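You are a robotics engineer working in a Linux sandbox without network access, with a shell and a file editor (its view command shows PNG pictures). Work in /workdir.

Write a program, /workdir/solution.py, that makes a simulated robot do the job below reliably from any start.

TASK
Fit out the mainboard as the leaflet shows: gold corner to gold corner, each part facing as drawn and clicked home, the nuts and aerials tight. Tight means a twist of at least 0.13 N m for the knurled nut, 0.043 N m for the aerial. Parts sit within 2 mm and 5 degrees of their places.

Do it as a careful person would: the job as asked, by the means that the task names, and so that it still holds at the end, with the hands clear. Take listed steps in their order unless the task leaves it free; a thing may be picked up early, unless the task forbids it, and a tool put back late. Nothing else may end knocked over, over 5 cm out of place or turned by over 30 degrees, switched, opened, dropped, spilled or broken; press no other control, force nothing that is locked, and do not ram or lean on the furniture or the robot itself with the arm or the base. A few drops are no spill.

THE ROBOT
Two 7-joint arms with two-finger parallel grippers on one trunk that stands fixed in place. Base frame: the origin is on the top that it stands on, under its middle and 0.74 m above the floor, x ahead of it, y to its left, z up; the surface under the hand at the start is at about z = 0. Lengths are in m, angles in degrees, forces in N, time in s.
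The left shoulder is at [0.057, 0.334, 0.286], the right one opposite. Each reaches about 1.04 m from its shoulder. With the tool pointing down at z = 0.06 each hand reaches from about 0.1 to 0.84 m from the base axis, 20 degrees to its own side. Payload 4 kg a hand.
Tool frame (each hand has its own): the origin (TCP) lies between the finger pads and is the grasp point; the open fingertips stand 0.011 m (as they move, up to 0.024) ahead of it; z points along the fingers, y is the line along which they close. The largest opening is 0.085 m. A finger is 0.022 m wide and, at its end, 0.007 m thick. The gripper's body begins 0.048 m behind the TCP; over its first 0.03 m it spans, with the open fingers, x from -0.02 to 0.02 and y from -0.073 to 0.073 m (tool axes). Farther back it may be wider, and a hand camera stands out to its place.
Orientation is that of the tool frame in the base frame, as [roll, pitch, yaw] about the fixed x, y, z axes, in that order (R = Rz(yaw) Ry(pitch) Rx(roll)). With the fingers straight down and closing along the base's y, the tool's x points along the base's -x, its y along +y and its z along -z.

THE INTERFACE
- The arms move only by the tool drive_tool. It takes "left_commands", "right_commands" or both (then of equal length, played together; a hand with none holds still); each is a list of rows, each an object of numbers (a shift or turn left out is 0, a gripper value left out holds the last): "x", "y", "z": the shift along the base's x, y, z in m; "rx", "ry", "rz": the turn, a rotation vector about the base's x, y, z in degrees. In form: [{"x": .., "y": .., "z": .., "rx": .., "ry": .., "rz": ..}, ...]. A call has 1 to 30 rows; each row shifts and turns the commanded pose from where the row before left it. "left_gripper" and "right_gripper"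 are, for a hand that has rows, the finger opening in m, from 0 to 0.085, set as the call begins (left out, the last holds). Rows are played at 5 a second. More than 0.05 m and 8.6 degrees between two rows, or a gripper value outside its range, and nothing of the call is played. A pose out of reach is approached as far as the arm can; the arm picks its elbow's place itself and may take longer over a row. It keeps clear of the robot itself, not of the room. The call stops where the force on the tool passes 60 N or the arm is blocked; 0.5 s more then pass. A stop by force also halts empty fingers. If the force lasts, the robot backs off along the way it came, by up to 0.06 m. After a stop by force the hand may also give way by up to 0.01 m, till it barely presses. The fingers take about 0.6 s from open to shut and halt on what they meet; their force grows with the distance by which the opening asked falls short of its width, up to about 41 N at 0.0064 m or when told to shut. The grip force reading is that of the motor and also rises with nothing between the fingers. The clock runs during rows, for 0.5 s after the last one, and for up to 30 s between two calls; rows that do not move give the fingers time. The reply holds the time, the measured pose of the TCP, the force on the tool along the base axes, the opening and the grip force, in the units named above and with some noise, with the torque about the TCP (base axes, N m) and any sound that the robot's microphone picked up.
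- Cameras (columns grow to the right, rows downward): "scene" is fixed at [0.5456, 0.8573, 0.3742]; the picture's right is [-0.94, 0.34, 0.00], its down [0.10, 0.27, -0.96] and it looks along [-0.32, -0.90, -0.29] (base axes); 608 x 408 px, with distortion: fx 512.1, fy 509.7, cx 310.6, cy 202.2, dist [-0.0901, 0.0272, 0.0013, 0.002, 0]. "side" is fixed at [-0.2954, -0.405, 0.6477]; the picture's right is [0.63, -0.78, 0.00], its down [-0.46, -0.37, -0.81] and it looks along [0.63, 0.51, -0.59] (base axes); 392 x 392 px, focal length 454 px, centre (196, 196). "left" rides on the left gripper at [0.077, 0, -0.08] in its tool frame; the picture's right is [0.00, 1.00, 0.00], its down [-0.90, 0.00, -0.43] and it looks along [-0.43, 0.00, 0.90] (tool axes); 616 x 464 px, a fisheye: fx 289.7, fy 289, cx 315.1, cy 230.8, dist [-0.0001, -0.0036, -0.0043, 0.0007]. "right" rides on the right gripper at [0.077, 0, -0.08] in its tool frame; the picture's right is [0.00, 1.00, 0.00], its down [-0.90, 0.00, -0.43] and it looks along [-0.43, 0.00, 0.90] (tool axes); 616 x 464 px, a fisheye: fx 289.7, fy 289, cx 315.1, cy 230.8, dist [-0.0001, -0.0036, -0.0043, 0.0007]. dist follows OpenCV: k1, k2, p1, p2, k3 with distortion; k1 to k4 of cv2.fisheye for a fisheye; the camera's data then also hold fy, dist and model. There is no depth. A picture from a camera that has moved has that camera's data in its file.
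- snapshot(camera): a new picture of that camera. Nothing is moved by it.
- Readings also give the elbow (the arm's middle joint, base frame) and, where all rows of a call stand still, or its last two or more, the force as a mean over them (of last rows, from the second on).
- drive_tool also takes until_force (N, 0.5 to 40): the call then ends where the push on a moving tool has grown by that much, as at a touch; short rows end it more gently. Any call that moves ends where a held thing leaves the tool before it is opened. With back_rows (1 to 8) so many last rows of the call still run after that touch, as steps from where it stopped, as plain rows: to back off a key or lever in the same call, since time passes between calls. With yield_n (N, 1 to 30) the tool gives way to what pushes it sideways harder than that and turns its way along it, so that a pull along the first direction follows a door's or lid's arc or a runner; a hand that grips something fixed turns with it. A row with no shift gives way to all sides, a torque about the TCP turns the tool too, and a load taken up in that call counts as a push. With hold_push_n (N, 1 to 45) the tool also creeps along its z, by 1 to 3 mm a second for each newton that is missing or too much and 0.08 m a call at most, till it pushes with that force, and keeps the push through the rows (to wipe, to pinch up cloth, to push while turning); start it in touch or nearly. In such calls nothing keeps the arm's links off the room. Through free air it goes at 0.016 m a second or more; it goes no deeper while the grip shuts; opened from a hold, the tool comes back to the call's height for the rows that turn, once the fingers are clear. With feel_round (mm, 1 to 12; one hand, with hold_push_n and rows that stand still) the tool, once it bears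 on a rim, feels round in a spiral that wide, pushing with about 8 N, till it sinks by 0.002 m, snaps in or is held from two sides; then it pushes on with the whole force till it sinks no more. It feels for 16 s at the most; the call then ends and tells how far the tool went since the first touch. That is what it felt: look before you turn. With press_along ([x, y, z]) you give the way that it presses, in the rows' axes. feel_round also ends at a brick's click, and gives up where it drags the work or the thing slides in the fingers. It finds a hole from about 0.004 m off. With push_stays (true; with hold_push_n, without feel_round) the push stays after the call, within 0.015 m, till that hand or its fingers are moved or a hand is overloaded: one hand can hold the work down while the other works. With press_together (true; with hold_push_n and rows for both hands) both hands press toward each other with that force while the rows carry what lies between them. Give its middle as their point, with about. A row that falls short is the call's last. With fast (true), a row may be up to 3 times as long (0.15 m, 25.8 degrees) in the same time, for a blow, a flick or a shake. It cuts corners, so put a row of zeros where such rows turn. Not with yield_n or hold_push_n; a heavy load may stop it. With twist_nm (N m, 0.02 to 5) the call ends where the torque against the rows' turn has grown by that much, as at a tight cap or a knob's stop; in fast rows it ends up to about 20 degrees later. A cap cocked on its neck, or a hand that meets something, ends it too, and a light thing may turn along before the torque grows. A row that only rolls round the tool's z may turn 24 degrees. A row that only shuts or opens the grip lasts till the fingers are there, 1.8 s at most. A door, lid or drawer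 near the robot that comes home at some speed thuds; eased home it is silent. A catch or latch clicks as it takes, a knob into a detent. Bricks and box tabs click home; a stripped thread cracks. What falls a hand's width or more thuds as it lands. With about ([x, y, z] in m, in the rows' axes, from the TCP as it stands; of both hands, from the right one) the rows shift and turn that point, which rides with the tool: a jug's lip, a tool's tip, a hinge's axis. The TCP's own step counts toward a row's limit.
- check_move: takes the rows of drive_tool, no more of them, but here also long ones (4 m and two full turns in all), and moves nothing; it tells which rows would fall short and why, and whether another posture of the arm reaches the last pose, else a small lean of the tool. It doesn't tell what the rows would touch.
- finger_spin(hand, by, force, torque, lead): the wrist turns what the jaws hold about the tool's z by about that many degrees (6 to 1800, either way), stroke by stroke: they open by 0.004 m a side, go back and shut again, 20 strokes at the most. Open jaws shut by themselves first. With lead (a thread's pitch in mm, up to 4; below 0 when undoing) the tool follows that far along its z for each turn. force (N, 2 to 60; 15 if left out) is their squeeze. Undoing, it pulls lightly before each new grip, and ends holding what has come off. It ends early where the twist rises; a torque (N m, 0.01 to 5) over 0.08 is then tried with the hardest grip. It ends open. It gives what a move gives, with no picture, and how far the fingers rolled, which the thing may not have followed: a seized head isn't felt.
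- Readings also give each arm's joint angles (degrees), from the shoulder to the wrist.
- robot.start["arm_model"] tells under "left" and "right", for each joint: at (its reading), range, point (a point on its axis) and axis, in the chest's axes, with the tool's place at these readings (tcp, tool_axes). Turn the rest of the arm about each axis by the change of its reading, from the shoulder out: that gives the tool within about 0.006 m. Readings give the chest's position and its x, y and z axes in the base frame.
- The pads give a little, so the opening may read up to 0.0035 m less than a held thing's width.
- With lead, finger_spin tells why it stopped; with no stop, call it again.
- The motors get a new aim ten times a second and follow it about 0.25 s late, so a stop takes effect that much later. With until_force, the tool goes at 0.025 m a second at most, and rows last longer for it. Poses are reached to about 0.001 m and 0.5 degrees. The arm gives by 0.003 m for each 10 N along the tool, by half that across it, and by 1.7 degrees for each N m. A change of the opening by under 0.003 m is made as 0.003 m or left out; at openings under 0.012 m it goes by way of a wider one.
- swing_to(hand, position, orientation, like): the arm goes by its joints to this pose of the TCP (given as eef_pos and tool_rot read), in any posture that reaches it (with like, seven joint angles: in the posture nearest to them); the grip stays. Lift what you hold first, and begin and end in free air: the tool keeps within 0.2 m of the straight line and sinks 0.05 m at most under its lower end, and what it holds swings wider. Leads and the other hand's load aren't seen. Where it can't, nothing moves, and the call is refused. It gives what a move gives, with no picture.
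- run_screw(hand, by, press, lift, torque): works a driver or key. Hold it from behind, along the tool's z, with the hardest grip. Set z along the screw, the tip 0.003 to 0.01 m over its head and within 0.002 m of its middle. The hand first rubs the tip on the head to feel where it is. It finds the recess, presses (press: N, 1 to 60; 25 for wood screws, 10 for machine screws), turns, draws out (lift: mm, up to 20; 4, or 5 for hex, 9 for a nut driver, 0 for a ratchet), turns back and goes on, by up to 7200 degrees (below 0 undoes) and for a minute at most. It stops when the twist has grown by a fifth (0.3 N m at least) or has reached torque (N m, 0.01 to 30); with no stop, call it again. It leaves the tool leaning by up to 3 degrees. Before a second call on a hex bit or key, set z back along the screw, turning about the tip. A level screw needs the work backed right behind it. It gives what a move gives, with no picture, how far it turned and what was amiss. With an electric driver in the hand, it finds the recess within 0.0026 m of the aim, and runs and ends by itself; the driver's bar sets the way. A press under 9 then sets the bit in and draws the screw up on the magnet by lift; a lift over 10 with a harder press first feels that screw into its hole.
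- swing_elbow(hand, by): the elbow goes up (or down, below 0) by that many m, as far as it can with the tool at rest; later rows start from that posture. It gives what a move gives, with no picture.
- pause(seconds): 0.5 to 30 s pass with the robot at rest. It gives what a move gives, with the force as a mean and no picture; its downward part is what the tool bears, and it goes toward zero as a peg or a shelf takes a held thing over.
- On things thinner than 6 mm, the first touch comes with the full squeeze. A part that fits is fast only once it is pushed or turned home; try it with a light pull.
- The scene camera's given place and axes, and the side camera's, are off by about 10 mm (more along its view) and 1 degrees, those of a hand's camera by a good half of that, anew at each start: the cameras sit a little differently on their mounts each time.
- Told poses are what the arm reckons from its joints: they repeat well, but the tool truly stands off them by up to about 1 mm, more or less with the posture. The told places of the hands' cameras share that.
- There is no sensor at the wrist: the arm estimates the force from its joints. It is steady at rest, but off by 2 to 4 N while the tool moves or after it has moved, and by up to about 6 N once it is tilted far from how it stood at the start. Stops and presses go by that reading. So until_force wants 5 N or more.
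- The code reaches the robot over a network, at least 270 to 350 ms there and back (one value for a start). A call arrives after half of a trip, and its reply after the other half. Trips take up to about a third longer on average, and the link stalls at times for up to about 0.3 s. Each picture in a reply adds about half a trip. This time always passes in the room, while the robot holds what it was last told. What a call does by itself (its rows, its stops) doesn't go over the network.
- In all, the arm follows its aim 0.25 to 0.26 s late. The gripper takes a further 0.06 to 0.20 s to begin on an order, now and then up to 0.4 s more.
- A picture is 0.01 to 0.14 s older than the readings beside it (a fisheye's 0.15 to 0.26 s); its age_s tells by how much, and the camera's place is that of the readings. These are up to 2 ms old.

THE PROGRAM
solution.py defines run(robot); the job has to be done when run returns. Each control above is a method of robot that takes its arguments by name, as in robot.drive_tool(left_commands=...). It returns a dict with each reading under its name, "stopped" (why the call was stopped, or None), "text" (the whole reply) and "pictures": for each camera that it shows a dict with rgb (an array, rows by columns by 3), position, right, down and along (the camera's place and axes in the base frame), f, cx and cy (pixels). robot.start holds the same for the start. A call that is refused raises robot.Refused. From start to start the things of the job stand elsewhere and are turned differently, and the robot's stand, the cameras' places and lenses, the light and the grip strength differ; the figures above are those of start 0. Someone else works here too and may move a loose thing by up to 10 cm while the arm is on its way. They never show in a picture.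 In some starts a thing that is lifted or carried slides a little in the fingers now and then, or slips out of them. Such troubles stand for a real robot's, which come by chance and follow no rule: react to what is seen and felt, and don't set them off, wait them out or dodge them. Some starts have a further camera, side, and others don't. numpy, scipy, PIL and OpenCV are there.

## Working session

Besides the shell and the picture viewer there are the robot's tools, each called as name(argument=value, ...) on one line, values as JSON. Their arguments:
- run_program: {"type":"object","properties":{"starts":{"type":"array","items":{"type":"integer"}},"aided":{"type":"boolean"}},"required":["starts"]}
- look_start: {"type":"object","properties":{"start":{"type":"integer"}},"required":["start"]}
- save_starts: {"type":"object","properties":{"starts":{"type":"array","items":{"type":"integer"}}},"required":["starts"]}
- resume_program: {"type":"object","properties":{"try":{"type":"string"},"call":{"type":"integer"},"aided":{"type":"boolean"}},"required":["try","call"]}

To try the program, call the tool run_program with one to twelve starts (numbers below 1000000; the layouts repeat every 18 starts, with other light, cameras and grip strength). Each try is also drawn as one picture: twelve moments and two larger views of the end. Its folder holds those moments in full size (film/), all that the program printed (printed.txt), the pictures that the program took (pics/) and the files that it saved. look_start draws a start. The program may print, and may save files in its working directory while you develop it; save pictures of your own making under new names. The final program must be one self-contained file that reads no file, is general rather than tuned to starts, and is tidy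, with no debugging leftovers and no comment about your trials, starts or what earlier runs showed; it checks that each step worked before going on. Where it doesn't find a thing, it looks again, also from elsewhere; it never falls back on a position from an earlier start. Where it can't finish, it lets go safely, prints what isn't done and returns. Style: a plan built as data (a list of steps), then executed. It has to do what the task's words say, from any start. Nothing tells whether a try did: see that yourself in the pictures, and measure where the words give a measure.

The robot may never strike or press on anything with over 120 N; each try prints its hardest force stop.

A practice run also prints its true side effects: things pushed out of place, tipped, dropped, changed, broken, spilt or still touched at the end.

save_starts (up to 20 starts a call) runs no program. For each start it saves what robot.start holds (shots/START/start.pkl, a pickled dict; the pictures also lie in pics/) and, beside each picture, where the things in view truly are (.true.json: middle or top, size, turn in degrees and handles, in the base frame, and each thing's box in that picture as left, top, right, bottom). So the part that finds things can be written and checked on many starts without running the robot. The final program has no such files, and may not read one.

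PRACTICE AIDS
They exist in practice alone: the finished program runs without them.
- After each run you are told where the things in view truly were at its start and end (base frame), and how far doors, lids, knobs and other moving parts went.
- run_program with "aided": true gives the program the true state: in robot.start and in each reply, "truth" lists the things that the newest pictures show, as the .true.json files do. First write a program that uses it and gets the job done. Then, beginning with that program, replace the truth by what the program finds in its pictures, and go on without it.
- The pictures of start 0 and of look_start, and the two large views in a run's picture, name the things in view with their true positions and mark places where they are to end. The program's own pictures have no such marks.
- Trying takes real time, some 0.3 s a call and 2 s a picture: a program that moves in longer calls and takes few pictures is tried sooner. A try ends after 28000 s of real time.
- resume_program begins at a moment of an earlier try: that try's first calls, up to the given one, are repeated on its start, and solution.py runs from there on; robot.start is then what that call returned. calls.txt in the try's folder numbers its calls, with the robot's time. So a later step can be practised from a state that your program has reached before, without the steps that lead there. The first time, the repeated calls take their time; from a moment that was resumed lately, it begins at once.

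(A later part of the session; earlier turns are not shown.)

```bash
cd /workdir; cat src/90_job.py
```

```text
# ---------------------------------------------------------------- the job

Step = namedtuple("Step", "kind seat action amount")

# In the leaflet's order: the kind of part, its seat on the board (mm), and how it goes home, with what
# force (N) or twist (N m).
PLAN = [
    Step("processor", (-62, 16, 22), "lay", 8),
    Step("heat sink", (-62, 16, 28), "lay", 8),
    Step("knurled nut", (-62, -42, 33), "screw", 0.18),
    Step("knurled nut", (-62, 74, 33), "screw", 0.18),
    Step("fan", (-62, 16, 60), "click", 22),
    Step("memory module", (0, 12, 20), "click", 30),
    Step("memory module", (25, 12, 20), "click", 30),
    Step("power module", (63, 35, 20), "click", 30),
    Step("graphics card", (-53.4, -79.45, 20), "click", 30),
    Step("drive", (110, 40, 10), "click", 30),
    Step("boot stick", (110, -55, 22), "click", 25),
    Step("aerial", (-114, -12, 33.6), "screw", 0.06),
    Step("aerial", (-114, 62, 33.6), "screw", 0.06),
]

# Things that are easy to tell are looked for first; once known, they cannot be mistaken for the others.
SEARCH_ORDER = ("graphics card", "processor", "heat sink", "fan", "power module", "aerial", "memory module",
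                "boot stick", "drive", "knurled nut")
ATTEMPTS = 9
HOVER = 0.05
IN_THE_FINGERS = 0.24


@dataclass
class Hold:
    """A part in a hand: the grip as last measured, the tool's pose then, and the aim (to fit, pass or move it)."""
    hand: str
    part: Part
    grip: Grip
    tool: np.ndarray
    aim: str


def clamped(tool, place, grip):
    """The grip that jaws get when they shut at a tool pose: they centre and square the part."""
    offset = pose_twist(inv(tool) @ place @ grip.pose) * [1, 0, 1, 0, 1, 0]
    return Grip(grip.pose @ inv(twist_pose(offset)), grip.width)


def slides(before, now):
    """How a part may have slid in the fingers (tool axes): downward, at any time between two poses of the tool."""
    first, last = (unit(-tool[2, :3] * [1, 0, 1]) for tool in (before, now))
    downs = [last] if first @ last > 0.96 else [last, unit(first + last), first]
    return [np.zeros(3), -3 * MM * last] + [length * MM * down for down in downs for length in (3, 6, 9, 12, 16)]


class Job:
    def __init__(self, robot):
        self.rig = Rig(robot)
        self.bench = Bench(self.rig, [Part(KINDS[name]) for name in SEARCH_ORDER for step in PLAN if step.kind == name])
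        self.planner = Planner(self.bench)
        self.hold = None

    def parts_for(self, step):
        return [part for part in self.bench.parts if part.kind.name == step.kind and part.seat is None]

    def prepare(self):
        """Find the board and the parts. The stick looks alike from both sides; it is stored facing as the memory does."""
        self.bench.survey(CHANCE.uniform(0.24, 0.27))
        for part in self.bench.parts * 2:
            if part.pose is None:
                self.bench.find(part)
        stored = {part.kind.name: part for part in self.bench.parts if part.holder}
        if {"boot stick", "memory module"} <= set(stored):
            stick = stored["boot stick"]
            if stick.pose[:3, 0] @ stored["memory module"].pose[:3, 0] < 0:
                stick.pose = stick.pose @ turn("z", 180)
                stick.holder = Body(stick.holder.shape, stick.holder.pose @ turn("z", 180))

    # ---- the part in the hand

    def held_body(self):
        return Body(self.hold.part.kind.shape, self.rig.pose(self.hold.hand) @ inv(self.hold.grip.pose))

    def holds(self, hand, kind, grip):
        return max(grip.width - 3.5 * MM, (kind.shut + 1.2) * MM) < self.rig.width(hand) < grip.width + 1.7 * MM

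    def check_hold(self):
        if not self.holds(self.hold.hand, self.hold.part.kind, self.hold.grip):
            raise Trouble("it is not in the fingers as it should be")

    def carry(self, target):
        """Take the held part to a pose of the tool, gently and low where the arm allows."""
        rig, hold = self.rig, self.hold
        start = rig.pose(hold.hand)
        winding, _ = rig.route(hold.hand, start, rig.joints(hold.hand), target)
        paths = self.planner.low_paths(hold.part, hold.grip, start, target, winding)
        path = next((path for path in paths if rig.can_follow(hold.hand, path)), over_the_top(start, target, winding, **PACE))
        trace("carry", len(path), [k for k, other in enumerate(paths) if other is path], np.array([pose[2, 3] for pose in path[::4]]) * 100)
        rig.follow(hold.hand, path)
        self.check_hold()

    def measure_grip(self, *other_views):
        """Take a view, and see in it and in any from the other hand how far the part has slid in the fingers."""
        self.check_hold()
        hold, view = self.hold, self.rig.look(self.hold.hand)
        shape, pose = self.held_body()
        frame, options = view.tool @ shift(z=0.015), []
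        for slide in slides(hold.tool, view.tool):
            slack = np.hypot([0.5, 0.2, 0.5, 0.3, 0.8, 0.3], np.r_[1.4 * np.abs(view.tool[2, :3]), 0, 0, 0])
            fit = refine(Body(shape, shift(*view.tool[:3, :3] @ slide) @ pose), [view], slack, (), (4, 2), frame)
            scores = [refine(Body(shape, fit.pose), [other], (1.5, 1.5, 1.5, 1, 1, 1), [view.fingers]).score for other in other_views]
            options.append((np.mean([fit.score, *scores]) - 0.03 * slide.any(), fit))
        score, fit = max(options, key=lambda option: option[0])
        trace("fit", f"held {score:.2f} {np.array([o[0] for o in options])[:7]} d{pose_twist(inv(frame) @ fit.pose @ inv(pose) @ frame) * np.repeat([1000, 57.3], 3)}", self.hold.part.kind, fit, view)
        if score < IN_THE_FINGERS:
            raise Trouble("it is not to be seen in the fingers as it should be")
        hold.grip, hold.tool = Grip(inv(fit.pose) @ view.tool, hold.grip.width), view.tool
        return view

    def let_go(self, hand, opening, back=0.05):
        """Open the fingers and draw them back."""
        self.rig.grip(hand, max(opening, self.rig.width(hand)))
        self.rig.move(hand, self.rig.pose(hand) @ shift(z=-back), step=0.015)

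    def close_on(self, way, kind):
        """Go in along the fingers to a grip on a part and shut them; gives the grip that they got."""
        rig, hand = self.rig, way.hand
        rig.settle(hand, way.pose @ shift(z=-0.032))
        rig.move(hand, way.pose, until_force=8)
        for depth in kind.depths if apart(rig.pose(hand), way.pose)[0] < 3 * MM else ():
            rig.settle(hand, way.pose @ shift_mm(z=depth))
            grip = clamped(rig.pose(hand), way.place, way.grip)
            rig.grip(hand, kind.shut * MM)
            if self.holds(hand, kind, grip):
                return grip
            if rig.width(hand) < grip.width:
                break
            rig.grip(hand, way.opening)
        self.planner.shun(way)
        self.let_go(hand, way.opening)
        raise Trouble("the fingers did not get it")

    def first_reachable(self, hand, options):
        """The first option whose pose the arm gets to as it stands, or else after a change of posture."""
        for check, option in itertools.product((self.rig.can_visit, self.rig.get_ready), options[:8]):
            if check(hand, [option.pose]):
                return option
        raise Trouble("it cannot be taken there with this grip")

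    # ---- picking up, passing on, setting down

    def choose(self, step):
        """The best pick that the arm can carry out, with the hand brought over it."""
        seat, parts = shift_mm(*step.seat), self.parts_for(step)
        for part in parts:
            if part.pose is None:
                self.bench.find_again(part, seat)
        picks = by_cost(pick for part in parts if part.pose is not None for pick in self.planner.picks(part, seat))
        for pick in picks[:10]:
            trace("pick", step.kind, f"{pick.cost:.1f} {pick.way.cost:.1f}", pick.way.hand, round(pick.way.opening * 1000), pick.way.pose[:3, 3], pick.way.pose[:3, 2], pick.aim)
            self.rig.clear_way(pick.way.hand)
            self.planner.shun(pick.way)
            stations = [pick.way.pose, pick.way.pose @ shift(z=-HOVER), *[way.pose for way in [pick.then] if way]]
            if self.rig.get_ready(pick.way.hand, stations, pick.way.opening):
                return pick
        found = [part for part in parts if part.pose is not None]
        for part in found:
            part.lose(middle_of(part.body))
        raise Trouble("no hand can take it" if found else "it is not to be found")

    def pick_up(self, step):
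        _, part, way, aim, _ = self.choose(step)
        rig, hand = self.rig, way.hand
        part.pose = way.place
        rig.travel(hand, way.pose @ shift(z=-HOVER))
        there = self.bench.follow_part(part, rig.look(hand))
        way = way._replace(place=part.pose)
        part.lose(middle_of(part.body))
        if not there:
            raise Trouble("it is no longer where it was")
        self.hold = Hold(hand, part, self.close_on(way, part.kind), way.pose, aim)
        if not self.in_seat(step):
            rig.move(hand, raised(rig.pose(hand), 0.03), step=0.006)
            self.check_hold()

    def hand_over(self, step):
        rig, hold = self.rig, self.hold
        giver, taker, kind = hold.hand, OTHER[hold.hand], hold.part.kind
        fitting = self.planner.fitting_grips(taker, hold.part, shift_mm(*step.seat))
        spots = self.planner.open_spots(0.03, rig.pose(giver)[:3, 3])
        _, pose, way = self.first_reachable(giver, self.planner.meetings(giver, hold.part, hold.grip, fitting, spots))
        trace("meeting", f"{_:.1f}", way.place[:3, 3], way.pose[:3, 2], pose[:3, 2])
        hold.grip = Grip(inv(way.place) @ pose, hold.grip.width)
        self.carry(pose)
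        stations = [way.pose @ shift(z=-distance) for distance in (0.12, 0.05, 0)]
        if not (rig.get_ready(taker, stations[:1], way.opening) and rig.can_follow(taker, stations)):
            self.planner.shun(way)
            raise Trouble("the hands cannot meet")
        for station in stations[:2]:
            rig.follow(taker, line(rig.pose(taker), station))
        view = rig.look(taker)
        own_view = self.measure_grip(view)
        fit = refine(self.held_body(), [view, own_view], (1.5, 1.5, 1.5, 1, 1, 1), [own_view.fingers])
        trace("fit", f"taker {(middle_of(Body(kind.shape, fit.pose)) - middle_of(self.held_body())) * 1000}", kind, fit, view)
        self.hold = Hold(taker, hold.part, self.close_on(way._replace(place=fit.pose), kind), way.pose, "fit")
        self.let_go(giver, hold.grip.width + TO_LET_GO[0], 0.1)
        rig.clear_way(taker)

    def set_down(self):
        rig, hold = self.rig, self.hold
        way = self.first_reachable(hold.hand, self.planner.set_downs(hold.hand, hold.part, hold.grip, rig.pose(hold.hand)[:3, 3]))
        self.carry(raised(way.pose, 0.05))
        with suppress(Trouble):
            self.measure_grip()
        self.check_hold()
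        way = way._replace(grip=hold.grip)
        rig.settle(hold.hand, raised(way.pose, 0.03))
        rig.move(hold.hand, raised(way.pose, -4 * MM), step=0.002, until_force=5)
        if hold.part.holder and way.place[2, 2] > 0.9 and self.gap(way) > 3:
            self.press(way, 8, feel_round=3)
        hold.part.pose, self.hold = hold.part.kind.levelled(self.held_body().pose), None
        self.let_go(hold.hand, way.opening)

    # ---- fitting

    def in_seat(self, step):
        """Whether the held part is already in its seat's mouth."""
        kind, seat = self.hold.part.kind, self.bench.board @ shift_mm(*step.seat)
        offsets = [pose_twist(inv(place) @ self.held_body().pose) for place in kind.alike(seat)]
        return any(np.linalg.norm(offset[:2]) < 2 * MM and offset[2] < (kind.rim - 1) * MM and np.linalg.norm(offset[3:]) < 0.3
                   for offset in offsets)

    def line_up(self, step):
        """Bring the held part just over its seat; gives the way that it is to go on."""
        rig, hold = self.rig, self.hold
        hand, rim = hold.hand, hold.part.kind.rim * MM
        ways = self.planner.seatings(hand, hold.part, shift_mm(*step.seat), [hold.grip])
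        if ways and self.in_seat(step):
            return min(ways, key=lambda way: apart(way.pose, rig.pose(hand))[1])
        way = self.first_reachable(hand, ways)
        seat = inv(self.bench.board) @ way.place
        self.carry(raised(way.pose, rim + 0.04))
        for height in (0.012, 0.004):
            view = self.measure_grip()
            if not self.bench.follow_board([view], [self.held_body()]):
                raise Trouble("the board is no longer where it was")
            rig.settle(hand, raised(self.bench.board @ seat @ hold.grip.pose, rim + height))
        return way._replace(place=self.bench.board @ seat, grip=hold.grip)

    def gap(self, way):
        """How far the held part stands over its seat (mm)."""
        return (self.rig.pose(way.hand)[2, 3] - way.pose[2, 3]) / MM

    def heard_snap(self):
        return "snap" in self.rig.reading["text"].partition("heard:")[2]

    def press(self, way, force, **options):
        self.rig.drive(way.hand, [STILL] * (5 if options else 10), hold_push_n=force, press_along=[0, 0, -1], **options)
        trace("gap", round(self.gap(way), 1))
        return self.heard_snap()

    def lower(self, way):
        """Lower the part until it bears; again if that is on the rim and the tool has strayed from its line."""
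        rig, rim = self.rig, self.hold.part.kind.rim
        for attempt in range(4):
            if attempt:
                rig.move(way.hand, raised(way.pose, (rim + 3) * MM), step=0.004)
            rig.move(way.hand, raised(way.pose, -9 * MM), step=0.002, until_force=6)
            stray = np.linalg.norm((rig.pose(way.hand) - way.pose)[:2, 3])
            trace("gap", round(self.gap(way), 1), f"({stray * 1000:.1f})")
            if self.heard_snap() or self.gap(way) < rim - 3.3 or stray < 0.6 * MM:
                break

    def enter(self, step, way):
        """Lower the part, and feel for the way in if it bears on the rim; tells whether it snapped."""
        self.lower(way)
        if self.heard_snap() or self.gap(way) < self.hold.part.kind.rim - 2:
            return self.heard_snap()
        return self.press(way, step.amount if step.action == "click" else 10, feel_round=4)

    def lay(self, step, way):
        if self.hold.part.kind.rim < 4:
            self.lower(way)
            return self.gap(way) < 1
        self.enter(step, way)
        return self.gap(way) < 2.5

    def click(self, step, way):
        return self.enter(step, way) or self.press(way, step.amount) or self.press(way, step.amount + 5, feel_round=4)

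    def screw(self, step, way):
        self.enter(step, way)
        if self.gap(way) > self.hold.part.kind.rim - 1:
            return False
        stops = 0
        for _ in range(8):
            text = self.rig.call("finger_spin", hand=way.hand, by=1080, force=15, torque=step.amount, lead=1.0)["text"]
            trace("gap", round(self.gap(way), 1))
            stops = stops + 1 if "rose to the torque" in text else 0
            if stops == 2:
                return True
            if "nothing" in text:
                break
        raise Trouble("it does not get tight")

    def fit(self, step):
        rig, bench, hold = self.rig, self.bench, self.hold
        for _ in range(3):
            way = self.line_up(step)
            if getattr(self, step.action)(step, way):
                break
            rig.move(hold.hand, raised(rig.pose(hold.hand), 0.025), step=0.005)
        else:
            self.planner.shun(way)
            raise Trouble("it does not go home")
        self.hold, hold.part.seat = None, inv(bench.board) @ way.place
        self.let_go(hold.hand, way.opening)
        views = [rig.look(hold.hand)]
        bench.follow_board(views)
        if (not bench.shows_seated(hold.part, views, CONVINCING)
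                and not bench.shows_seated(hold.part, views + bench.look_at(way.place[:3, 3], 2, 0.14), STILL_THERE)):
            hold.part.lose(way.place[:3, 3])
            raise Trouble("it does not sit as it should")

    # ---- going through the steps

    def regroup(self):
        """After a mishap: set down what is still held, get the hands clear, and look at the board again."""
        rig, hold = self.rig, self.hold
        if hold and not self.holds(hold.hand, hold.part.kind, hold.grip):
            hold.part.lose(middle_of(self.held_body()))
            self.hold = None
            self.let_go(hold.hand, hold.grip.width + TO_LET_GO[0])
        elif hold:
            rig.clear_way(hold.hand)
            self.set_down()
        self.bench.check_board()

    def advance(self, step):
        """Do the next thing that a step needs; tells whether that has finished it."""
        if self.hold is None:
            self.pick_up(step)
        elif self.hold.aim == "pass":
            self.hand_over(step)
        elif self.hold.aim == "move":
            self.set_down()
        else:
            self.fit(step)
            return True
        return False

    def carry_out(self, step):
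        trace("step", step)
        for attempt in range(ATTEMPTS):
            try:
                if not self.bench.overview:
                    self.prepare()
                elif attempt:
                    self.regroup()
                if any(self.advance(step) for _ in range(6)):
                    return True
            except Trouble as trouble:
                print(f"{step.kind}: {trouble}")
                trace("trouble", trouble)
        return False

    def finish(self):
        """Put down what is still held, and take the hands clear."""
        for action in (self.regroup,) * 2 * bool(self.hold) + tuple(partial(self.rig.park, hand) for hand in HANDS):
            with suppress(Trouble):
                action()


def run(robot):
    job = Job(robot)
    undone = list(itertools.dropwhile(job.carry_out, PLAN))
    job.finish()
    print("Not done: " + ", ".join(step.kind for step in undone) if undone else "All parts are fitted.")
```

```bash
cd /workdir; cat src/10_geom.py src/20_kin.py src/30_shape.py
```

```text
import itertools
from collections import namedtuple
from contextlib import suppress
from dataclasses import dataclass
from functools import cached_property, lru_cache, partial

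import cv2
import numpy as np
from scipy.ndimage import gaussian_filter1d
from scipy.optimize import least_squares
from scipy.spatial.transform import Rotation

MM = 0.001
HANDS = ("left", "right")
OTHER = {"left": "right", "right": "left"}


class Trouble(Exception):
    """A step went wrong in a way that a fresh attempt may put right."""


# ---------------------------------------------------------------- poses (4 x 4, metres)

def shift(x=0.0, y=0.0, z=0.0):
    pose = np.eye(4)
    pose[:3, 3] = x, y, z
    return pose


def shift_mm(x=0.0, y=0.0, z=0.0):
    return shift(x * MM, y * MM, z * MM)


def turn(axis, degrees):
    pose = np.eye(4)
    i, j = {"x": (1, 2), "y": (2, 0), "z": (0, 1)}[axis]
    c, s = np.cos(np.radians(degrees)), np.sin(np.radians(degrees))
    pose[i, i], pose[i, j], pose[j, i], pose[j, j] = c, -s, s, c
    return pose


def pose_of(position, rotation):
    pose = np.eye(4)
    pose[:3, :3], pose[:3, 3] = rotation, position
    return pose


def inv(pose):
    return pose_of(-pose[:3, :3].T @ pose[:3, 3], pose[:3, :3].T)


def apply(pose, points):
    return np.asarray(points, float) @ pose[:3, :3].T + pose[:3, 3]


def twist_pose(twist):
    """The pose that a shift (m) and a rotation vector (rad) make."""
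    return pose_of(twist[:3], cv2.Rodrigues(np.array(twist[3:6], float))[0])


def pose_twist(pose):
    return np.r_[pose[:3, 3], Rotation.from_matrix(pose[:3, :3]).as_rotvec()]


def apart(a, b):
    """Distance (m) and angle (degrees) between two poses."""
    twist = pose_twist(inv(a) @ b)
    return np.linalg.norm(twist[:3]), np.degrees(np.linalg.norm(twist[3:]))


def yaw_of(pose):
    return np.degrees(np.arctan2(pose[1, 0], pose[0, 0]))


def unit(vectors):
    vectors = np.asarray(vectors, float)
    return vectors / (np.linalg.norm(vectors, axis=-1, keepdims=True) + 1e-12)


def raised(pose, height):
    return shift(z=height) @ pose


def tool_pose(reply, hand):
    rotation = Rotation.from_euler("xyz", reply[hand + "_tool_rot"], degrees=True)
    return pose_of(reply[hand + "_eef_pos"], rotation.as_matrix())


DOWN = turn("y", 180)


# ---------------------------------------------------------------- arm kinematics

# Points of the wrist, the camera and the fingers' links (tool frame), and how far each must keep from an arm's column.
BULGES = np.array([(0, 0, -0.1), (0, 0, -0.2), (0.077, 0, -0.08), (0, 0.05, -0.06), (0, -0.05, -0.06)])
BERTHS = np.array([0.129, 0.149, 0.078, 0.086, 0.086])


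class Chain:
    """One arm's joints, to choose postures with the elbow high and no joint near its stop."""

    def __init__(self, start, hand):
        model = start["arm_model"][hand]
        chest = pose_of(start["chest position"], np.array(start["chest axes"]).T)
        self.side = 1 if hand == "left" else -1
        self.zero = np.radians(model["at"])
        self.limits = np.radians(model["range"])
        self.points = apply(chest, model["point"])
        self.axes = unit(np.array(model["axis"]) @ chest[:3, :3].T)
        self.tool = chest @ pose_of(model["tcp"], Rotation.from_matrix(np.array(model["tool_axes"]).T).as_matrix())
        self.cross = np.array([np.cross(np.eye(3), axis) for axis in self.axes])

    def forward(self, q):
        """Tool rotations and positions, joint points and joint axes for rows of joint angles."""
        rotation, offset = np.tile(np.eye(3), (len(q), 1, 1)), np.zeros((len(q), 3))
        points, axes = [], []
        for k, cross in enumerate(self.cross):
            points.append(rotation @ self.points[k] + offset)
            axes.append(rotation @ self.axes[k])
            angle = (q[:, k] - self.zero[k])[:, None, None]
            rotation = rotation @ (np.eye(3) + np.sin(angle) * cross + (1 - np.cos(angle)) * (cross @ cross))
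            offset = points[k] - rotation @ self.points[k]
        return (rotation @ self.tool[:3, :3], rotation @ self.tool[:3, 3] + offset,
                np.stack(points, 1), np.stack(axes, 1))

    def solve(self, targets, seeds, rounds=25):
        """Joint angles that reach the target (or each its own target) from the seeds, and which got there."""
        q = np.array(seeds, float)
        freedom = np.array([1, 1, 0.15, 1, 1, 1, 1])
        for _ in range(rounds):
            rotation, position, points, axes = self.forward(q)
            spin = Rotation.from_matrix(targets[..., :3, :3] @ rotation.transpose(0, 2, 1)).as_rotvec()
            error = np.c_[targets[..., :3, 3] - position, 0.3 * spin]
            miss = np.linalg.norm(error, axis=1)
            if miss.max() < 3e-4:
                break
            jac = np.concatenate([np.cross(axes, position[:, None] - points), 0.3 * axes], 2) * freedom[:, None]
            gram = jac.transpose(0, 2, 1) @ jac + 2e-4 * np.eye(6)
            step = (jac @ np.linalg.solve(gram, error[..., None]))[..., 0] * freedom
            q += step / np.maximum(1, np.abs(step).max(1, keepdims=True) / 0.6)
        return q, miss < 1e-3

    def strain(self, q):
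        """How awkward postures are; infinite where they are not to be used."""
        margin = np.degrees(np.minimum(q - self.limits[:, 0], self.limits[:, 1] - q))
        rotation, tool, points, _ = self.forward(q)
        elbow, bulges = points[:, 3], BULGES @ rotation.transpose(0, 2, 1) + tool[:, None]
        room = np.min([np.linalg.norm(bulges[..., :2] - self.points[1, :2] * [1, side], axis=2) - BERTHS for side in (1, -1)], (0, 2))
        cost = (np.clip(1 - margin / [22, 22, 22, 22, 22, 22, 70], 0, None) ** 2).sum(1) * 3
        cost += np.clip(0.58 - elbow[:, 2], 0, None) * 4 + np.clip(0.22 - self.side * elbow[:, 1], 0, None) * 8
        cost += np.clip(1 - np.abs(np.degrees(q[:, 5])) / 20, 0, None) + 0.5 * (q[:, 5] < 0)
        cost += np.clip(1 - np.degrees(q[:, 3]) / 35, 0, None) * 3 + np.clip(-3 * self.side * tool[:, 1], 0, None)
        cost += np.clip(1 - room / 0.035, 0, None) * 4
        return np.where((margin.min(1) > 3) & (elbow[:, 2] > 0.27) & (room > -0.005), cost, np.inf)

    def postures(self, poses):
        """For each tool pose the easiest posture and its strain."""
        poses = np.array(poses).reshape(-1, 4, 4)
        reach = poses[:, :3, 3] - 0.25 * poses[:, :3, 2] - self.points[1]
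        swivels = np.radians([40, 15, -15, -40])
        seeds = np.array([[-0.7 * swivel, 0.6, swivel, 1.7, -0.5 * swivel, 1.0, spin]
                          for swivel in swivels for spin in (-1.5, 1.5)])
        seeds = seeds + np.outer(np.arctan2(reach[:, 1], reach[:, 0]) * self.axes[0][2], np.eye(7)[0])[:, None]
        q, reached = self.solve(np.repeat(poses, seeds.shape[1], 0), seeds.reshape(-1, 7), 15)
        q = (q + np.pi) % (2 * np.pi) - np.pi
        strains = np.where(reached, self.strain(q), np.inf).reshape(len(poses), -1)
        return q.reshape(len(poses), -1, 7)[np.arange(len(poses)), strains.argmin(1)], strains.min(1)

    def follow(self, q, poses):
        """The posture after passing through the poses."""
        for pose in poses:
            q = self.solve(pose, [q], 4)[0][0]
        return q


# ---------------------------------------------------------------- shapes made of convex prisms

# A colour is one or two bands. A band runs between two chromas (red over green, green over blue;
# logarithms, with the table's wood at zero) and has a width, a range of lightness (a logarithm, the
# wood again at zero) and a weight.
NEUTRAL = np.float32([-0.15, -0.23])
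PLAIN = (-0.19, -0.29, -0.11, -0.18, 0.05)
BLUES = [(-0.32, -0.62, -1.00, -0.95, 0.13, -2.0, 0.2, 1), (-0.18, -0.48, -0.50, -0.65, 0.09, -3.0, -0.3, 0.9)]
COLOURS = {
    "wood": [(-0.02, -0.03, 0.10, 0.12, 0.05, -1.2, 0.6, 1)],
    "grey": [(*PLAIN, -1.4, 0.1, 1), (-0.11, -0.18, 0.00, -0.03, 0.05, -1.8, -0.8, 0.7)],
    "black": [(*PLAIN, -3.0, -0.5, 1), (-0.20, -0.28, 0.05, 0.05, 0.08, -3.0, -1.1, 1)],
    "white": [(*PLAIN, -0.4, 1.0, 1), (-0.11, -0.18, -0.03, -0.06, 0.05, -0.8, -0.2, 0.5)],
    "metal": [(*PLAIN, -1.3, 1.0, 1), (-0.11, -0.18, 0.00, -0.02, 0.04, -1.2, -0.4, 0.6)],
    "shiny": [(*PLAIN, -1.3, 1.0, 1), (-0.02, -0.03, 0.06, 0.10, 0.05, -0.9, -0.35, 1)],
    "mirror": [(*PLAIN, -1.2, 1.0, 1), (-0.11, -0.20, 0.12, -0.12, 0.06, -1.2, -0.3, 1)],
    "dull": [(-0.12, -0.28, 0.04, 0.04, 0.08, -3.0, -0.2, 1)],
    "any": [(-0.30, -0.45, 0.05, 0.05, 0.40, -3.0, 1.0, 0.75)],
    "green": [(-0.33, -0.10, -1.10, 0.08, 0.10, -2.0, 0.2, 1)],
    "teal": [(-0.30, -0.15, -1.00, -0.10, 0.10, -2.0, 0.1, 1)],
    "blue": BLUES,
    "navy": BLUES,
    "red": [(0.30, -0.22, 1.10, -0.05, 0.11, -2.0, 0.3, 1)],
    "orange": [(0.26, 0.16, 0.66, 0.76, 0.10, -1.5, 0.4, 1)],
    "amber": [(0.26, 0.16, 0.66, 0.76, 0.10, -1.5, 0.4, 1), (0.00, 0.00, 0.26, 0.30, 0.07, -0.2, 0.6, 0.9)],
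    "dark": [(-0.20, -0.28, 0.05, 0.05, 0.08, -3.0, -0.5, 1)],
    "gold": [(-0.02, 0.28, 0.25, 1.20, 0.09, -1.3, 0.5, 1)],
}
COLOUR_TABLE = np.float32([(bands[0], bands[-1]) for bands in COLOURS.values()])
WOOD, SHINY = (list(COLOURS).index(name) for name in ("wood", "shiny"))

SPREAD = np.arange(1, 65) * 0.618034 % 1
DIRECTIONS = np.array([(np.cos(2.39996 * k) * np.sqrt(1 - z * z), np.sin(2.39996 * k) * np.sqrt(1 - z * z), z)
                       for k, z in enumerate(np.linspace(-0.996, 0.996, 260))])

Prism = namedtuple("Prism", "outline low high colour axis sharp")
Edges = namedtuple("Edges", "points tangents first second colours")
Skin = namedtuple("Skin", "points normals colours")
Body = namedtuple("Body", "shape pose")


def prism(outline, extent, colour, axis=2, sharp=True):
    """A convex outline (mm, in the two axes that follow the given one) drawn out along an axis."""
    outline = np.array(outline, float)
    (ax, ay), (bx, by) = outline[1] - outline[0], outline[2] - outline[1]
    outline = outline if ax * by > ay * bx else outline[::-1]
    return Prism(outline * MM, min(extent) * MM, max(extent) * MM, list(COLOURS).index(colour), axis, sharp)


def box(x, y, z, colour, sharp=True):
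    return prism([(x[0], y[0]), (x[1], y[0]), (x[1], y[1]), (x[0], y[1])], z, colour, sharp=sharp)


def span(middle, size):
    return middle - size / 2, middle + size / 2


def rod(middle, radius, extent, colour, axis=2, sharp=True):
    angles = np.arange(16) * np.pi / 8
    return prism(middle + 1.006 * radius * np.c_[np.cos(angles), np.sin(angles)], extent, colour, axis, sharp)


def walls(x, y, z, thickness, colour):
    return [box((x[0], x[0] + thickness), y, z, colour), box((x[1] - thickness, x[1]), y, z, colour),
            box(x, (y[0], y[0] + thickness), z, colour), box(x, (y[1] - thickness, y[1]), z, colour)]


def spaced(start, end, spacing):
    """Evenly spaced points between two ends, half a step away from each."""
    count = max(1, int(round(np.linalg.norm(np.subtract(end, start)) / spacing)))
    return start + np.multiply.outer((np.arange(count) + 0.5) / count, np.subtract(end, start))


def select(samples, rows):
    return type(samples)(*(column[rows] for column in samples))


def prism_samples(solid, spacing):
    """The corners, bounding planes, edge samples and skin samples of one prism."""
    outline, up = solid.outline, np.array([0.0, 0.0, 1.0])
    along = unit(np.roll(outline, -1, 0) - outline)
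    sides = np.c_[along[:, 1], -along[:, 0], np.zeros(len(outline))]
    below, above = (np.c_[outline, np.full(len(outline), z)] for z in (solid.low, solid.high))
    normals = np.r_[sides, [-up, up]]
    offsets = np.r_[(sides * below).sum(1), -solid.low, solid.high]
    edges, skin = [], []
    for k, side in enumerate(sides):
        after = (k + 1) % len(sides)
        lines = [(below[k], below[after], -up), (above[k], above[after], up), (below[k], above[k], sides[k - 1])]
        for start, end, other in lines:
            if solid.sharp and np.linalg.norm(end - start) > 1.05 * MM:
                edges += [(point, unit(end - start), side, other) for point in spaced(start, end, spacing)]
        for foot in spaced(below[k], below[after], spacing):
            skin += [(point, side) for point in spaced(foot, foot + up * (solid.high - solid.low), spacing)]
    for xy in itertools.product(*(spaced(low, high, spacing) for low, high in zip(outline.min(0), outline.max(0)))):
        if (sides[:, :2] @ xy < offsets[:-2]).all():
            skin += [((*xy, solid.low), -up), ((*xy, solid.high), up)]
    order = np.roll([0, 1, 2], solid.axis + 1)
    return (np.r_[below, above][:, order], np.c_[normals[:, order], offsets],
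            np.array(edges).reshape(-1, 4, 3)[..., order], np.array(skin)[..., order])


class Shape:
    """A rigid thing's geometry: planes for sight lines and clearances, samples to match with pictures."""

    def __init__(self, solids, spacing):
        corners, planes, edges, skin = zip(*(prism_samples(solid, spacing * MM) for solid in solids))
        colours = np.array([solid.colour for solid in solids])
        self.solids, self.spacing, self.blocks = solids, spacing, corners
        self.corners, self.planes = np.concatenate(corners), np.concatenate(planes)
        self.firsts = np.cumsum([0] + [len(group) for group in planes[:-1]])
        self.middle = (self.corners.min(0) + self.corners.max(0)) / 2
        self.size = np.ptp(self.corners, axis=0)
        self.radius = np.linalg.norm(self.size) / 2
        owners = np.repeat(np.arange(len(solids)), [len(group) for group in edges])
        self.edges = Edges(*np.concatenate(edges).transpose(1, 0, 2), colours[owners])
        depths = self.depths(self.edges.points)
        depths[np.arange(len(owners)), owners] = 1
        seam = (depths < 1e-5) & (colours == colours[owners][:, None])
        self.edges = select(self.edges, ~seam.any(1) & (depths.min(1) > -1e-5))
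        self.skin = Skin(*np.concatenate(skin).transpose(1, 0, 2), np.repeat(colours, [len(group) for group in skin]))
        self.skin = select(self.skin, self.depths(self.skin.points + 0.1 * MM * self.skin.normals).min(1) > 0)
        self.cloud = np.r_[self.corners, self.edges.points, self.skin.points]
        self.sparse = np.r_[self.corners, self.skin.points[::1 + len(self.skin.points) // 400]]
        self.halo = np.clip(0.12 * np.median(self.size), 3 * MM, 12 * MM)

    @cached_property
    def sketches(self):
        """For each of the directions: some skin points in sight, then some points just outside the outline."""
        skin, edges, points, colours = self.skin, self.edges, [], []
        for sight in DIRECTIONS:
            eye = self.middle + 0.4 * sight
            inside = np.flatnonzero((skin.normals @ sight > 0.05) & (skin.colours != SHINY))
            inside = inside[~self.hides(eye, skin.points[inside] + 0.2 * MM * sight)]
            areas = skin.normals[inside] @ sight
            odds = np.cumsum(areas / np.sqrt(np.bincount(skin.colours[inside], areas)[skin.colours[inside]]))
            inside = inside[np.searchsorted(odds, SPREAD * odds[-1])]
            outward = unit(np.cross(edges.tangents, sight))
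            outward *= np.sign((outward * (edges.first + edges.second)).sum(1, keepdims=True))
            around = edges.points + self.halo * outward
            outside = np.flatnonzero((edges.first @ sight > 0) != (edges.second @ sight > 0))
            outside = outside[~self.hides(eye, 2 * around[outside] - 0.5 * self.halo * outward[outside] - eye)]
            outside = outside[(SPREAD * len(outside)).astype(int)]
            points.append([skin.points[inside], around[outside]])
            colours.append([skin.colours[inside], edges.colours[outside]])
        return np.float32(points), np.array(colours)

    def depths(self, points):
        """How far each point lies outside each prism (negative inside)."""
        return np.maximum.reduceat(points @ self.planes[:, :3].T - self.planes[:, 3], self.firsts, axis=-1)

    def hides(self, eye, points):
        """Whether the sight line from the eye to each point passes through the shape."""
        near = (self.planes[:, :3] @ eye - self.planes[:, 3] + 0.04 * MM).astype(np.float32)
        far = (points @ self.planes[:, :3].T - self.planes[:, 3] + 0.04 * MM).astype(np.float32)
        crossing = near / (near - far + np.float32(1e-12))
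        enter = np.where(near > 0, np.where(far < 0, crossing, 2), 0)
        leave = np.where((near <= 0) & (far > 0), crossing, 1)
        return (np.maximum.reduceat(enter, self.firsts, axis=1) < np.minimum.reduceat(leave, self.firsts, axis=1)).any(1)


def middle_of(body):
    return apply(body.pose, body.shape.middle)


def finger_reach(opening):
    """How far the fingertips stand ahead of the TCP at an opening (both in mm)."""
    return np.sqrt(57.5 ** 2 - (opening / 2 - 5.7) ** 2) - 33.5


@lru_cache(maxsize=None)
def gripper_shape(opening, with_camera=True):
    """The gripper in its tool frame, at an opening in whole mm."""
    gap, tip = opening / 2, finger_reach(opening)
    solids = [box((-38, 38), (-45, 45), (-200, -64), "black")]
    for side in (-1, 1):
        back = [(gap, tip - 6), (gap + 13, tip - 6), (gap + 15, tip - 36), (gap, tip - 36)]
        link = [(gap + 1, tip - 36), (gap + 16, tip - 35), (gap + 33, tip - 47), (gap + 33, tip - 58), (gap + 1, tip - 50)]
        crank = [(gap + 1, tip - 44), (gap + 33, tip - 50), (max(64, gap + 33), -58), (64, -80), (6, -80), (5, -62)]
        solids += [box((-11, 11), (side * gap, side * (gap + 7)), (tip - 37.5, tip), "black")]
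        solids += [prism(cv2.convexHull(np.float32(outline) * np.float32([side, 1]))[:, 0], span(0, width), "black", 0)
                   for outline, width in ((back, 15), (link, 27), (crank, 39))]
    if with_camera:
        solids.append(box((38, 98), (-21, 21), (-112, -64), "black"))
    return Shape(solids, 6)


def gripper(pose, opening, with_camera=True):
    return Body(gripper_shape(int(round(opening / MM)), with_camera), pose)
```

```bash
cd /workdir; cat src/40_things.py src/45_kinds.py src/60_rig.py
```

```text
# ---------------------------------------------------------------- the things of the job (mm)
# The board's origin is under the middle of its stand. A part's origin is under its middle, and its
# axes are the board's once it is fitted.

BOARD = Shape([
    box(span(0, 270), span(0, 190), (0, 6.5), "grey"),
    box((-125, 78), span(0, 170), (16, 17.6), "green"),
    *walls(span(-62, 48.7), span(16, 48.7), (17.6, 24.5), 3.8, "white"),
    box(span(-62, 42), span(16, 42), (17.6, 21.8), "white", sharp=False),
    box(span(-62, 35.3), span(16, 35.3), (21.8, 22), "gold"),
    *[rod((-62, y), 3, (17.6, 42), "metal", sharp=False) for y in (-42, 74)],
    *[box(span(x, 8.3), (-56.5, 80.3), (17.6, 25), "black") for x in (0, 25)],
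    *[box(span(x, 7.4), (80.3, 84.7), (17.6, 29.6), "white") for x in (0, 25)],
    *walls(span(63, 16.7), span(35, 57.8), (17.6, 30), 2.8, "white"),
    box(span(63, 12), span(35, 53), (17.6, 20), "white", sharp=False),
    box(span(63, 20), span(-32.5, 25), (17.6, 22.6), "metal"),
    box(span(-60.4, 92), span(-73, 9.8), (17.6, 27), "blue"),
    box(span(-114, 22), span(22.2, 104), (17.6, 33.6), "metal"),
    *[rod((-114, y), 3, (33.6, 42), "gold") for y in (-12, 62)],
    box(span(110, 30), span(-55, 30), (6.5, 19.6), "grey"),
    box(span(110, 15), span(-55, 9.3), (19.6, 27.7), "metal"),
    box(span(110, 13), span(40, 77), (6.5, 26), "black"),
], 5)
FITTINGS = Shape(BOARD.solids[2:], 20)

PROCESSOR = Shape([
    box(span(0, 40), span(0, 40), (0, 1.6), "green"),
    box(span(0, 35), span(0, 35), (1.6, 6), "white"),
    prism([(-17, -17), (-6, -17), (-17, -6)], (6, 6.1), "gold", sharp=False),
], 2.5)

HEAT_SINK = Shape([
    box(span(0, 35), span(0, 35), (0, 3), "orange"),
    box(span(0, 18), span(0, 134), (3, 5), "metal"),
    box(span(0, 54), span(0, 54), (5, 32), "metal"),
    *[box(span(x, 3), span(y, 3), (32, 38), "metal", sharp=False) for x in (-20, 20) for y in (-20, 20)],
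], 4)

NUT = Shape([
    rod((0, 0), 6.5, (0, 17), "metal"),
    rod((0, 0), 10, (17, 28), "metal"),
    *[rod((0, 0), radius, span(z, 0.1), "shiny", sharp=False) for radius, z in ((6.5, -0.05), (10, 16.95), (10, 28.05))],
], 2.5)

# A nut that stands on either end mirrors the floor in its sides; this much of it still shows.
NUT_ON_END = [Shape([rod((0, 0), 0.5, (0, 27.5), "shiny", sharp=False), rod((0, 0), 10, (27.5, 28), "metal")], 2),
              Shape([rod((0, 0), 6.5, (0, 17), "metal"), rod((0, 0), 10, (17, 17.5), "metal"),
                     rod((0, 0), 0.5, (17.5, 28), "shiny", sharp=False)], 2)]

FAN = Shape([
    box(span(0, 50), span(0, 50), (0, 14), "black"),
    rod((0, 0), 8, (14, 14.6), "amber"),
    rod((0, 0), 8, (-0.1, 0), "dark", sharp=False),
], 3.5)

MEMORY = Shape([
    box(span(0, 1.6), span(0, 128), (0, 6), "gold"),
    box(span(0, 7.2), (-65.5, 50.5), (6, 34), "red"),
    box(span(0, 7.2), (50.5, 65.5), (6, 34), "white"),
], 3.5)

POWER_MODULE = Shape([
    box(span(0, 10), span(0, 51), (0, 12), "white"),
    box(span(0, 10), span(0, 49.6), (12, 38), "gold"),
    *[box(span(0, 10.2), span(y, 10), (20, 30.5), "grey") for y in (-15, 0, 15)],
], 3)

CARD = Shape([
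    box(span(-7, 84), span(6.45, 1.6), (0, 9), "gold"),
    box((-67, 68), span(6.45, 1.6), (9, 64), "blue"),
    box(span(0, 105), (-7.25, 5.65), (13, 61), "blue"),
    box((-68, -67), (-7.25, 8.5), (9, 68), "any"),
    rod((37, 14.5), 19.5, (-7.5, -7.25), "dull", axis=1),
    rod((37, -14.5), 19.5, (7.25, 7.4), "navy", axis=1, sharp=False),
], 4.5)

STICK = Shape([box(span(0, 9), span(0, 4), (0, 7), "any"), box(span(0, 15.8), span(0, 6.8), (7, 42), "orange")], 2.5)

DRIVE = Shape([
    box(span(0, 7), span(0, 70), (0, 100), "mirror"),
    box(span(0, 7), span(0, 70), (100, 100.1), "metal", sharp=False),
    box((-3.6, -3.5), span(0, 58), (30, 91.5), "teal"),
], 4.5)

AERIAL = Shape([rod((0, 0), 6, (0, 10), "gold"), rod((0, 0), 6, (10, 70), "black")], 3.5)


# ---------------------------------------------------------------- how each kind of part is handled

Site = namedtuple("Site", "axis width point")
Rest = namedtuple("Rest", "shape pose holder play")


@dataclass(eq=False)
class Grip:
    """The tool's pose in a part's frame, the width between the pads there, and how much to avoid it."""
    pose: np.ndarray
    width: float
    cost: float = 0.0


def grip_at(tip, closing, approach, width, cost=0.0):
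    """A grip in a part's frame whose fingertips, shut to the width, stand at tip (all in mm)."""
    position = (np.array(tip, float) - np.multiply(approach, finger_reach(width))) * MM
    return Grip(pose_of(position, np.c_[np.cross(closing, approach), closing, approach]), width * MM, cost)


def from_above(axis, width, height, leans=(0,), offsets=(0,), cost=0.0):
    """Grips from a part's top, with which it can be fitted, closing along its x (0) or y (1) axis."""
    closing, sideways, up = np.eye(3)[[axis, 1 - axis, 2]]
    return [grip_at(offset * sideways + (height + 11 * abs(np.sin(lean))) * up, sign * closing,
                    -np.cos(lean) * up - np.sin(lean) * sideways, width, cost + abs(offset) / 12 + 3 * abs(lean))
            for sign in (1, -1) for offset in offsets for lean in np.radians(leans)]


def sites(axis, width, *points):
    """Places between two faces by which a part can be picked up however it lies."""
    return [Site(axis, width, np.array(point, float)) for point in points]


def lying(shape, rotation, floor=0.0, play=(0, 0)):
    """A thing that lies on a floor; play is how far (mm, degrees) it may be off that height and tilted."""
    return Rest(shape, shift(z=floor - apply(rotation, shape.corners)[:, 2].min()) @ rotation, None, play)


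def racked(shape, height, holder):
    """A part that stands upright at a height (mm) with a holder round its foot."""
    return Rest(Shape([*shape.solids, holder], shape.spacing), shift_mm(z=height), Shape([holder], 4), (0, 0))


UPRIGHT, ON_ITS_SIDE = np.eye(4), turn("y", 90)
TUMBLED = (UPRIGHT, turn("x", 180), ON_ITS_SIDE, turn("y", -90), turn("x", 90), turn("x", -90))
ANY_TURN, LEANS = tuple(range(0, 360, 30)), (0, -14, 14, -27, 27)


@dataclass(eq=False)
class Kind:
    """A kind of part. In mm: how high its seat's rim is, how far the jaws shut, and how deep they try in turn."""
    name: str
    shape: Shape
    grips: list
    sites: list
    rim: float
    rests: list
    turns: tuple = (0,)
    shut: float = 0.0
    depths: tuple = (0.0,)
    beside: str = ""
    on_end: tuple = ()

    def alike(self, pose):
        """The poses that cannot be told from this one."""
        return [pose @ turn("z", angle) for angle in self.turns]

    def tumbled(self, floor, play):
        """All the ways in which the part may have come to lie on a floor."""
        shapes = [*(self.on_end or [self.shape] * 2), *[self.shape] * (1 if self.turns == ANY_TURN else 4)]
        return [lying(shape, rotation, floor, play) for shape, rotation in zip(shapes, TUMBLED)]

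    def levelled(self, pose):
        """A pose without the slight tilt that a fit leaves in it; a round part that lies gets its y axis level."""
        if self.turns == ANY_TURN and abs(pose[2, 2]) < 0.9:
            pose = pose @ turn("z", (np.degrees(np.arctan2(pose[2, 1], pose[2, 0])) + 90) % 180 - 90)
        axis, middle = pose[:3, np.abs(pose[2, :3]).argmax()], apply(pose, self.shape.middle)
        tilt = np.cross(axis * np.sign(axis[2]), [0, 0, 1])
        if np.linalg.norm(tilt) > np.radians(4.5):
            return pose
        return shift(*middle) @ twist_pose(np.r_[0, 0, 0, tilt]) @ shift(*-middle) @ pose


KINDS = {kind.name: kind for kind in (
    Kind("processor", PROCESSOR, from_above(1, 35, 3.1) + from_above(0, 35, 3.1, cost=1.5),
         sites(0, 40, (0, 0, 1)) + sites(1, 40, (0, 0, 1)), rim=2.5,
         rests=[racked(PROCESSOR, 18, box(span(0, 36), span(0, 36), (-12, 0), "black"))],
         shut=32, depths=(1.3, 0.6, -0.1, -0.8)),
    Kind("heat sink", HEAT_SINK, from_above(0, 54, 13, LEANS) + from_above(1, 54, 13, LEANS),
         sites(0, 54, (0, 0, 16)) + sites(1, 54, (0, 0, 19)), rim=11, rests=[lying(HEAT_SINK, UPRIGHT)], turns=(0, 180)),
    Kind("knurled nut", NUT, from_above(1, 20, 17.5),
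         sites(1, 13, (0, 0, 3)) + sites(1, 20, (0, 0, 23)) + sites(2, 28, (0, 0, 14)), rim=9,
         rests=[lying(NUT, ON_ITS_SIDE)], turns=ANY_TURN, on_end=NUT_ON_END),
    Kind("fan", FAN, from_above(0, 50, 3, LEANS[:3]),
         sites(0, 50, (0, 0, 7)) + sites(2, 14, (17, 0, 7), (-17, 0, 7), (0, 17, 7), (0, -17, 7)), rim=6,
         rests=[lying(FAN, UPRIGHT)], turns=(0, 90, 180, 270)),
    Kind("memory module", MEMORY, from_above(0, 7.2, 17, (*LEANS, -38, 38), (0, -12, 12)),
         sites(0, 7.2, *[(0, y, 20) for y in (-53, -35, 35, 53)]) + sites(2, 34, *[(0, y, 17) for y in range(-51, 52, 17)]), rim=5,
         rests=[racked(MEMORY, 6, box(span(0, 14), span(0, 138), (0, 12), "grey"))]),
    Kind("power module", POWER_MODULE, from_above(0, 10, 19, LEANS, (0, -12, 12)),
         sites(1, 51, (0, 0, 8), (0, 0, 14)) + sites(2, 38, (0, -15, 19), (0, 0, 19), (0, 15, 19)), rim=10,
         rests=[lying(POWER_MODULE, inv(ON_ITS_SIDE)), racked(POWER_MODULE, 6, box(span(0, 17), span(0, 58), (0, 8), "grey"))]),
    Kind("graphics card", CARD, from_above(1, 14.5, 42, LEANS),
         sites(1, 14.5, (-32, 0, 37), (32, 0, 37)) + sites(2, 64, *[(x, 3, 32) for x in (-36, -16, 4, 24)]) + sites(2, 55, (48, 3, 36.5)), rim=7,
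         rests=[racked(CARD, 6, box((-55, 45), (0, 13), (0, 9.5), "any", sharp=False))]),
    Kind("boot stick", STICK, from_above(0, 17, 25, LEANS[:3]) + from_above(1, 8, 25, LEANS[:3], cost=0.3),
         sites(0, 17, (0, 0, 11), (0, 0, 30)) + sites(1, 8, (0, 0, 11), (0, 0, 30)) + sites(2, 42, (0, 0, 21)), rim=6,
         rests=[racked(STICK, 6, box(span(0, 24), span(0, 15), (0, 15), "grey"))], beside="memory module"),
    Kind("drive", DRIVE, from_above(0, 7, 72, LEANS),
         sites(1, 70, *[(0, 0, z) for z in (22, 42, 62, 82)]) + sites(0, 7, (0, -20, 42), (0, 20, 42), (0, 0, 15)), rim=16,
         rests=[racked(DRIVE, 6, box(span(0, 14), span(0, 77), (0, 17), "grey"))], beside="memory module"),
    Kind("aerial", AERIAL, from_above(1, 12, 46),
         sites(1, 12, (0, 0, 24), (0, 0, 10), (0, 0, 40), (0, 0, 58)) + sites(2, 70, (0, 0, 35)), rim=8,
         rests=[lying(AERIAL, UPRIGHT, 6 * MM)], turns=ANY_TURN),
)}


# ---------------------------------------------------------------- moving the arms

SAFE_HEIGHT, SWING_HEIGHT = 0.21, 0.33
STILL = {"x": 0.0}
MISHAPS = ("left the tool", "was blocked", "passed its limit")
PARKED = {"left": shift(0.30, 0.56, 0.36) @ turn("z", 220) @ DOWN, "right": shift(0.30, -0.56, 0.36) @ turn("z", 140) @ DOWN}


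def line(start, end, winding=0, step=0.045, angle=8.0):
    """Poses that lead from start to end; winding adds whole turns (degrees) about the upright."""
    quaternion = Rotation.from_matrix(end[:3, :3] @ start[:3, :3].T).as_quat()
    spin = (np.degrees(2 * np.arctan2(quaternion[2], quaternion[3])) + 180) % 360 - 180 + winding
    lean = pose_twist(inv(start) @ turn("z", -spin) @ end) * [0, 0, 0, 1, 1, 1]
    way = end[:3, 3] - start[:3, 3]
    count = int(np.ceil(max(np.linalg.norm(way) / step, (abs(spin) + np.degrees(np.linalg.norm(lean))) / angle, 0.01)))
    return [pose_of(start[:3, 3] + part * way, (turn("z", part * spin) @ start @ twist_pose(part * lean))[:3, :3])
            for part in np.arange(1, count + 1) / count]


def rows_through(poses):
    steps = [np.r_[b[:3, 3] - a[:3, 3], np.degrees(pose_twist(b @ inv(a))[3:])] for a, b in zip(poses, poses[1:])]
    return [dict(zip(("x", "y", "z", "rx", "ry", "rz"), step.tolist())) for step in steps]


def at_least(pose, height):
    return raised(pose, max(0.0, height - pose[2, 3]))


def over_the_top(start, end, winding, **pace):
    up, over = at_least(start, SAFE_HEIGHT), at_least(end, SAFE_HEIGHT)
    return line(start, up, **pace) + line(up, over, winding, **pace) + line(over, end, **pace)


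class Rig:
    """The robot: its latest readings, its moves and the cameras on its hands."""

    def __init__(self, robot):
        self.robot = robot
        self.reading = robot.start
        self.chains = {hand: Chain(robot.start, hand) for hand in HANDS}
        self.eyes = {hand: Eye(hand, robot.start["pictures"][hand]) for hand in HANDS}
        self.busy = None

    def pose(self, hand):
        return tool_pose(self.reading, hand)

    def width(self, hand):
        return self.reading[hand + "_gripper_width"]

    def joints(self, hand):
        return np.radians(self.reading[hand + "_joint angles"])

    def call(self, control, **arguments):
        try:
            self.reading = getattr(self.robot, control)(**arguments)
        except self.robot.Refused as refusal:
            raise Trouble(f"{control} was refused: {refusal}") from refusal
        if any(words in (self.reading["stopped"] or "") for words in MISHAPS):
            raise Trouble(self.reading["stopped"].partition(";")[0])
        return self.reading

    def drive(self, hand, rows, **options):
        for first in range(0, len(rows), 30):
            if self.call("drive_tool", **{hand + "_commands": rows[first:first + 30]}, **options)["stopped"]:
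                break
        return self.reading

    def grip(self, hand, opening):
        return self.drive(hand, [STILL], **{hand + "_gripper": float(np.clip(opening, 0, 0.085))})

    def move(self, hand, target, step=0.03, **options):
        start = self.pose(hand)
        return self.drive(hand, rows_through([start, *line(start, target, step=step)]) + [STILL], **options)

    def settle(self, hand, target):
        """Take out what the joints' friction leaves of a move."""
        for _ in range(4):
            self.expect(hand, target, 50, 15)
            distance, angle = apart(self.pose(hand), target)
            if distance < 0.4 * MM and angle < 0.4:
                break
            self.move(hand, target)

    def expect(self, hand, target, mm=5, degrees=3):
        distance, angle = apart(self.pose(hand), target)
        if distance > mm * MM or angle > degrees:
            raise Trouble(f"the {hand} hand is {distance / MM:.0f} mm and {angle:.0f} degrees from where it should be")

    def route(self, hand, start, joints, end):
        """Which way round to turn on the way to a pose, and the posture that this ends in."""
        chain, options = self.chains[hand], []
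        for winding in (0, 360, -360):
            poses = over_the_top(start, end, winding, step=0.2, angle=35)
            if len(poses) < 18:
                posture = chain.follow(joints, poses)
                options.append((min(chain.strain(posture[None])[0], 50) + 0.02 * len(poses), winding, posture))
        return min(options, key=lambda option: option[0])[1:]

    def can_visit(self, hand, stations):
        """Whether the arm can go to these poses one after the other without meeting the robot or a stop."""
        poses, joints = [self.pose(hand)], self.joints(hand)
        for station in stations:
            winding, joints = self.route(hand, poses[-1], joints, station)
            poses += over_the_top(poses[-1], station, winding, step=0.6, angle=80)
        return self.can_follow(hand, poses[1:])

    def can_follow(self, hand, poses):
        poses = [self.pose(hand), *poses[::-1][::1 + len(poses) // 30][::-1]]
        try:
            return "fall short" not in self.robot.check_move(**{hand + "_commands": rows_through(poses)})["text"]
        except self.robot.Refused:
            return False

    def swing_over(self, hand, target):
        """Take the hand over a pose by the arm's joints, into the posture that suits that pose best."""
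        posture = self.chains[hand].postures(target)[0][0]
        height = SWING_HEIGHT if np.abs(posture - self.joints(hand))[:6].max() > 0.7 else SAFE_HEIGHT
        if self.pose(hand)[2, 3] < height - 0.01:
            self.move(hand, at_least(self.pose(hand), height), step=0.045)
        over = at_least(target, height)
        self.call("swing_to", hand=hand, position=over[:3, 3].tolist(), like=np.degrees(posture).tolist(),
                  orientation=Rotation.from_matrix(over[:3, :3]).as_euler("xyz", degrees=True).tolist())

    def get_ready(self, hand, stations, opening=None):
        """Swing over the first of the poses, set the fingers, and tell whether the arm can visit them all from there."""
        try:
            self.swing_over(hand, stations[0])
            if opening and abs(self.width(hand) - opening) > 2 * MM:
                self.grip(hand, opening)
        except Trouble:
            return False
        return self.can_visit(hand, stations)

    def follow(self, hand, poses):
        self.drive(hand, rows_through([self.pose(hand), *poses]))
        self.expect(hand, poses[-1])

    def travel(self, hand, target):
        """Up, across and down to a pose in free air."""
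        winding, _ = self.route(hand, self.pose(hand), self.joints(hand), target)
        self.follow(hand, over_the_top(self.pose(hand), target, winding))

    def park(self, hand):
        if apart(self.pose(hand), PARKED[hand])[0] > 0.01:
            self.swing_over(hand, PARKED[hand])

    def clear_way(self, hand):
        """Take the other arm out of this one's way."""
        self.park(OTHER[hand])
        self.busy = hand

    def look(self, hand):
        self.call("pause", seconds=0.5)
        picture = self.robot.snapshot(camera=hand)["pictures"][hand]
        return View(self.eyes[hand], picture, self.pose(hand)[:3, 3], self.width(hand))
```

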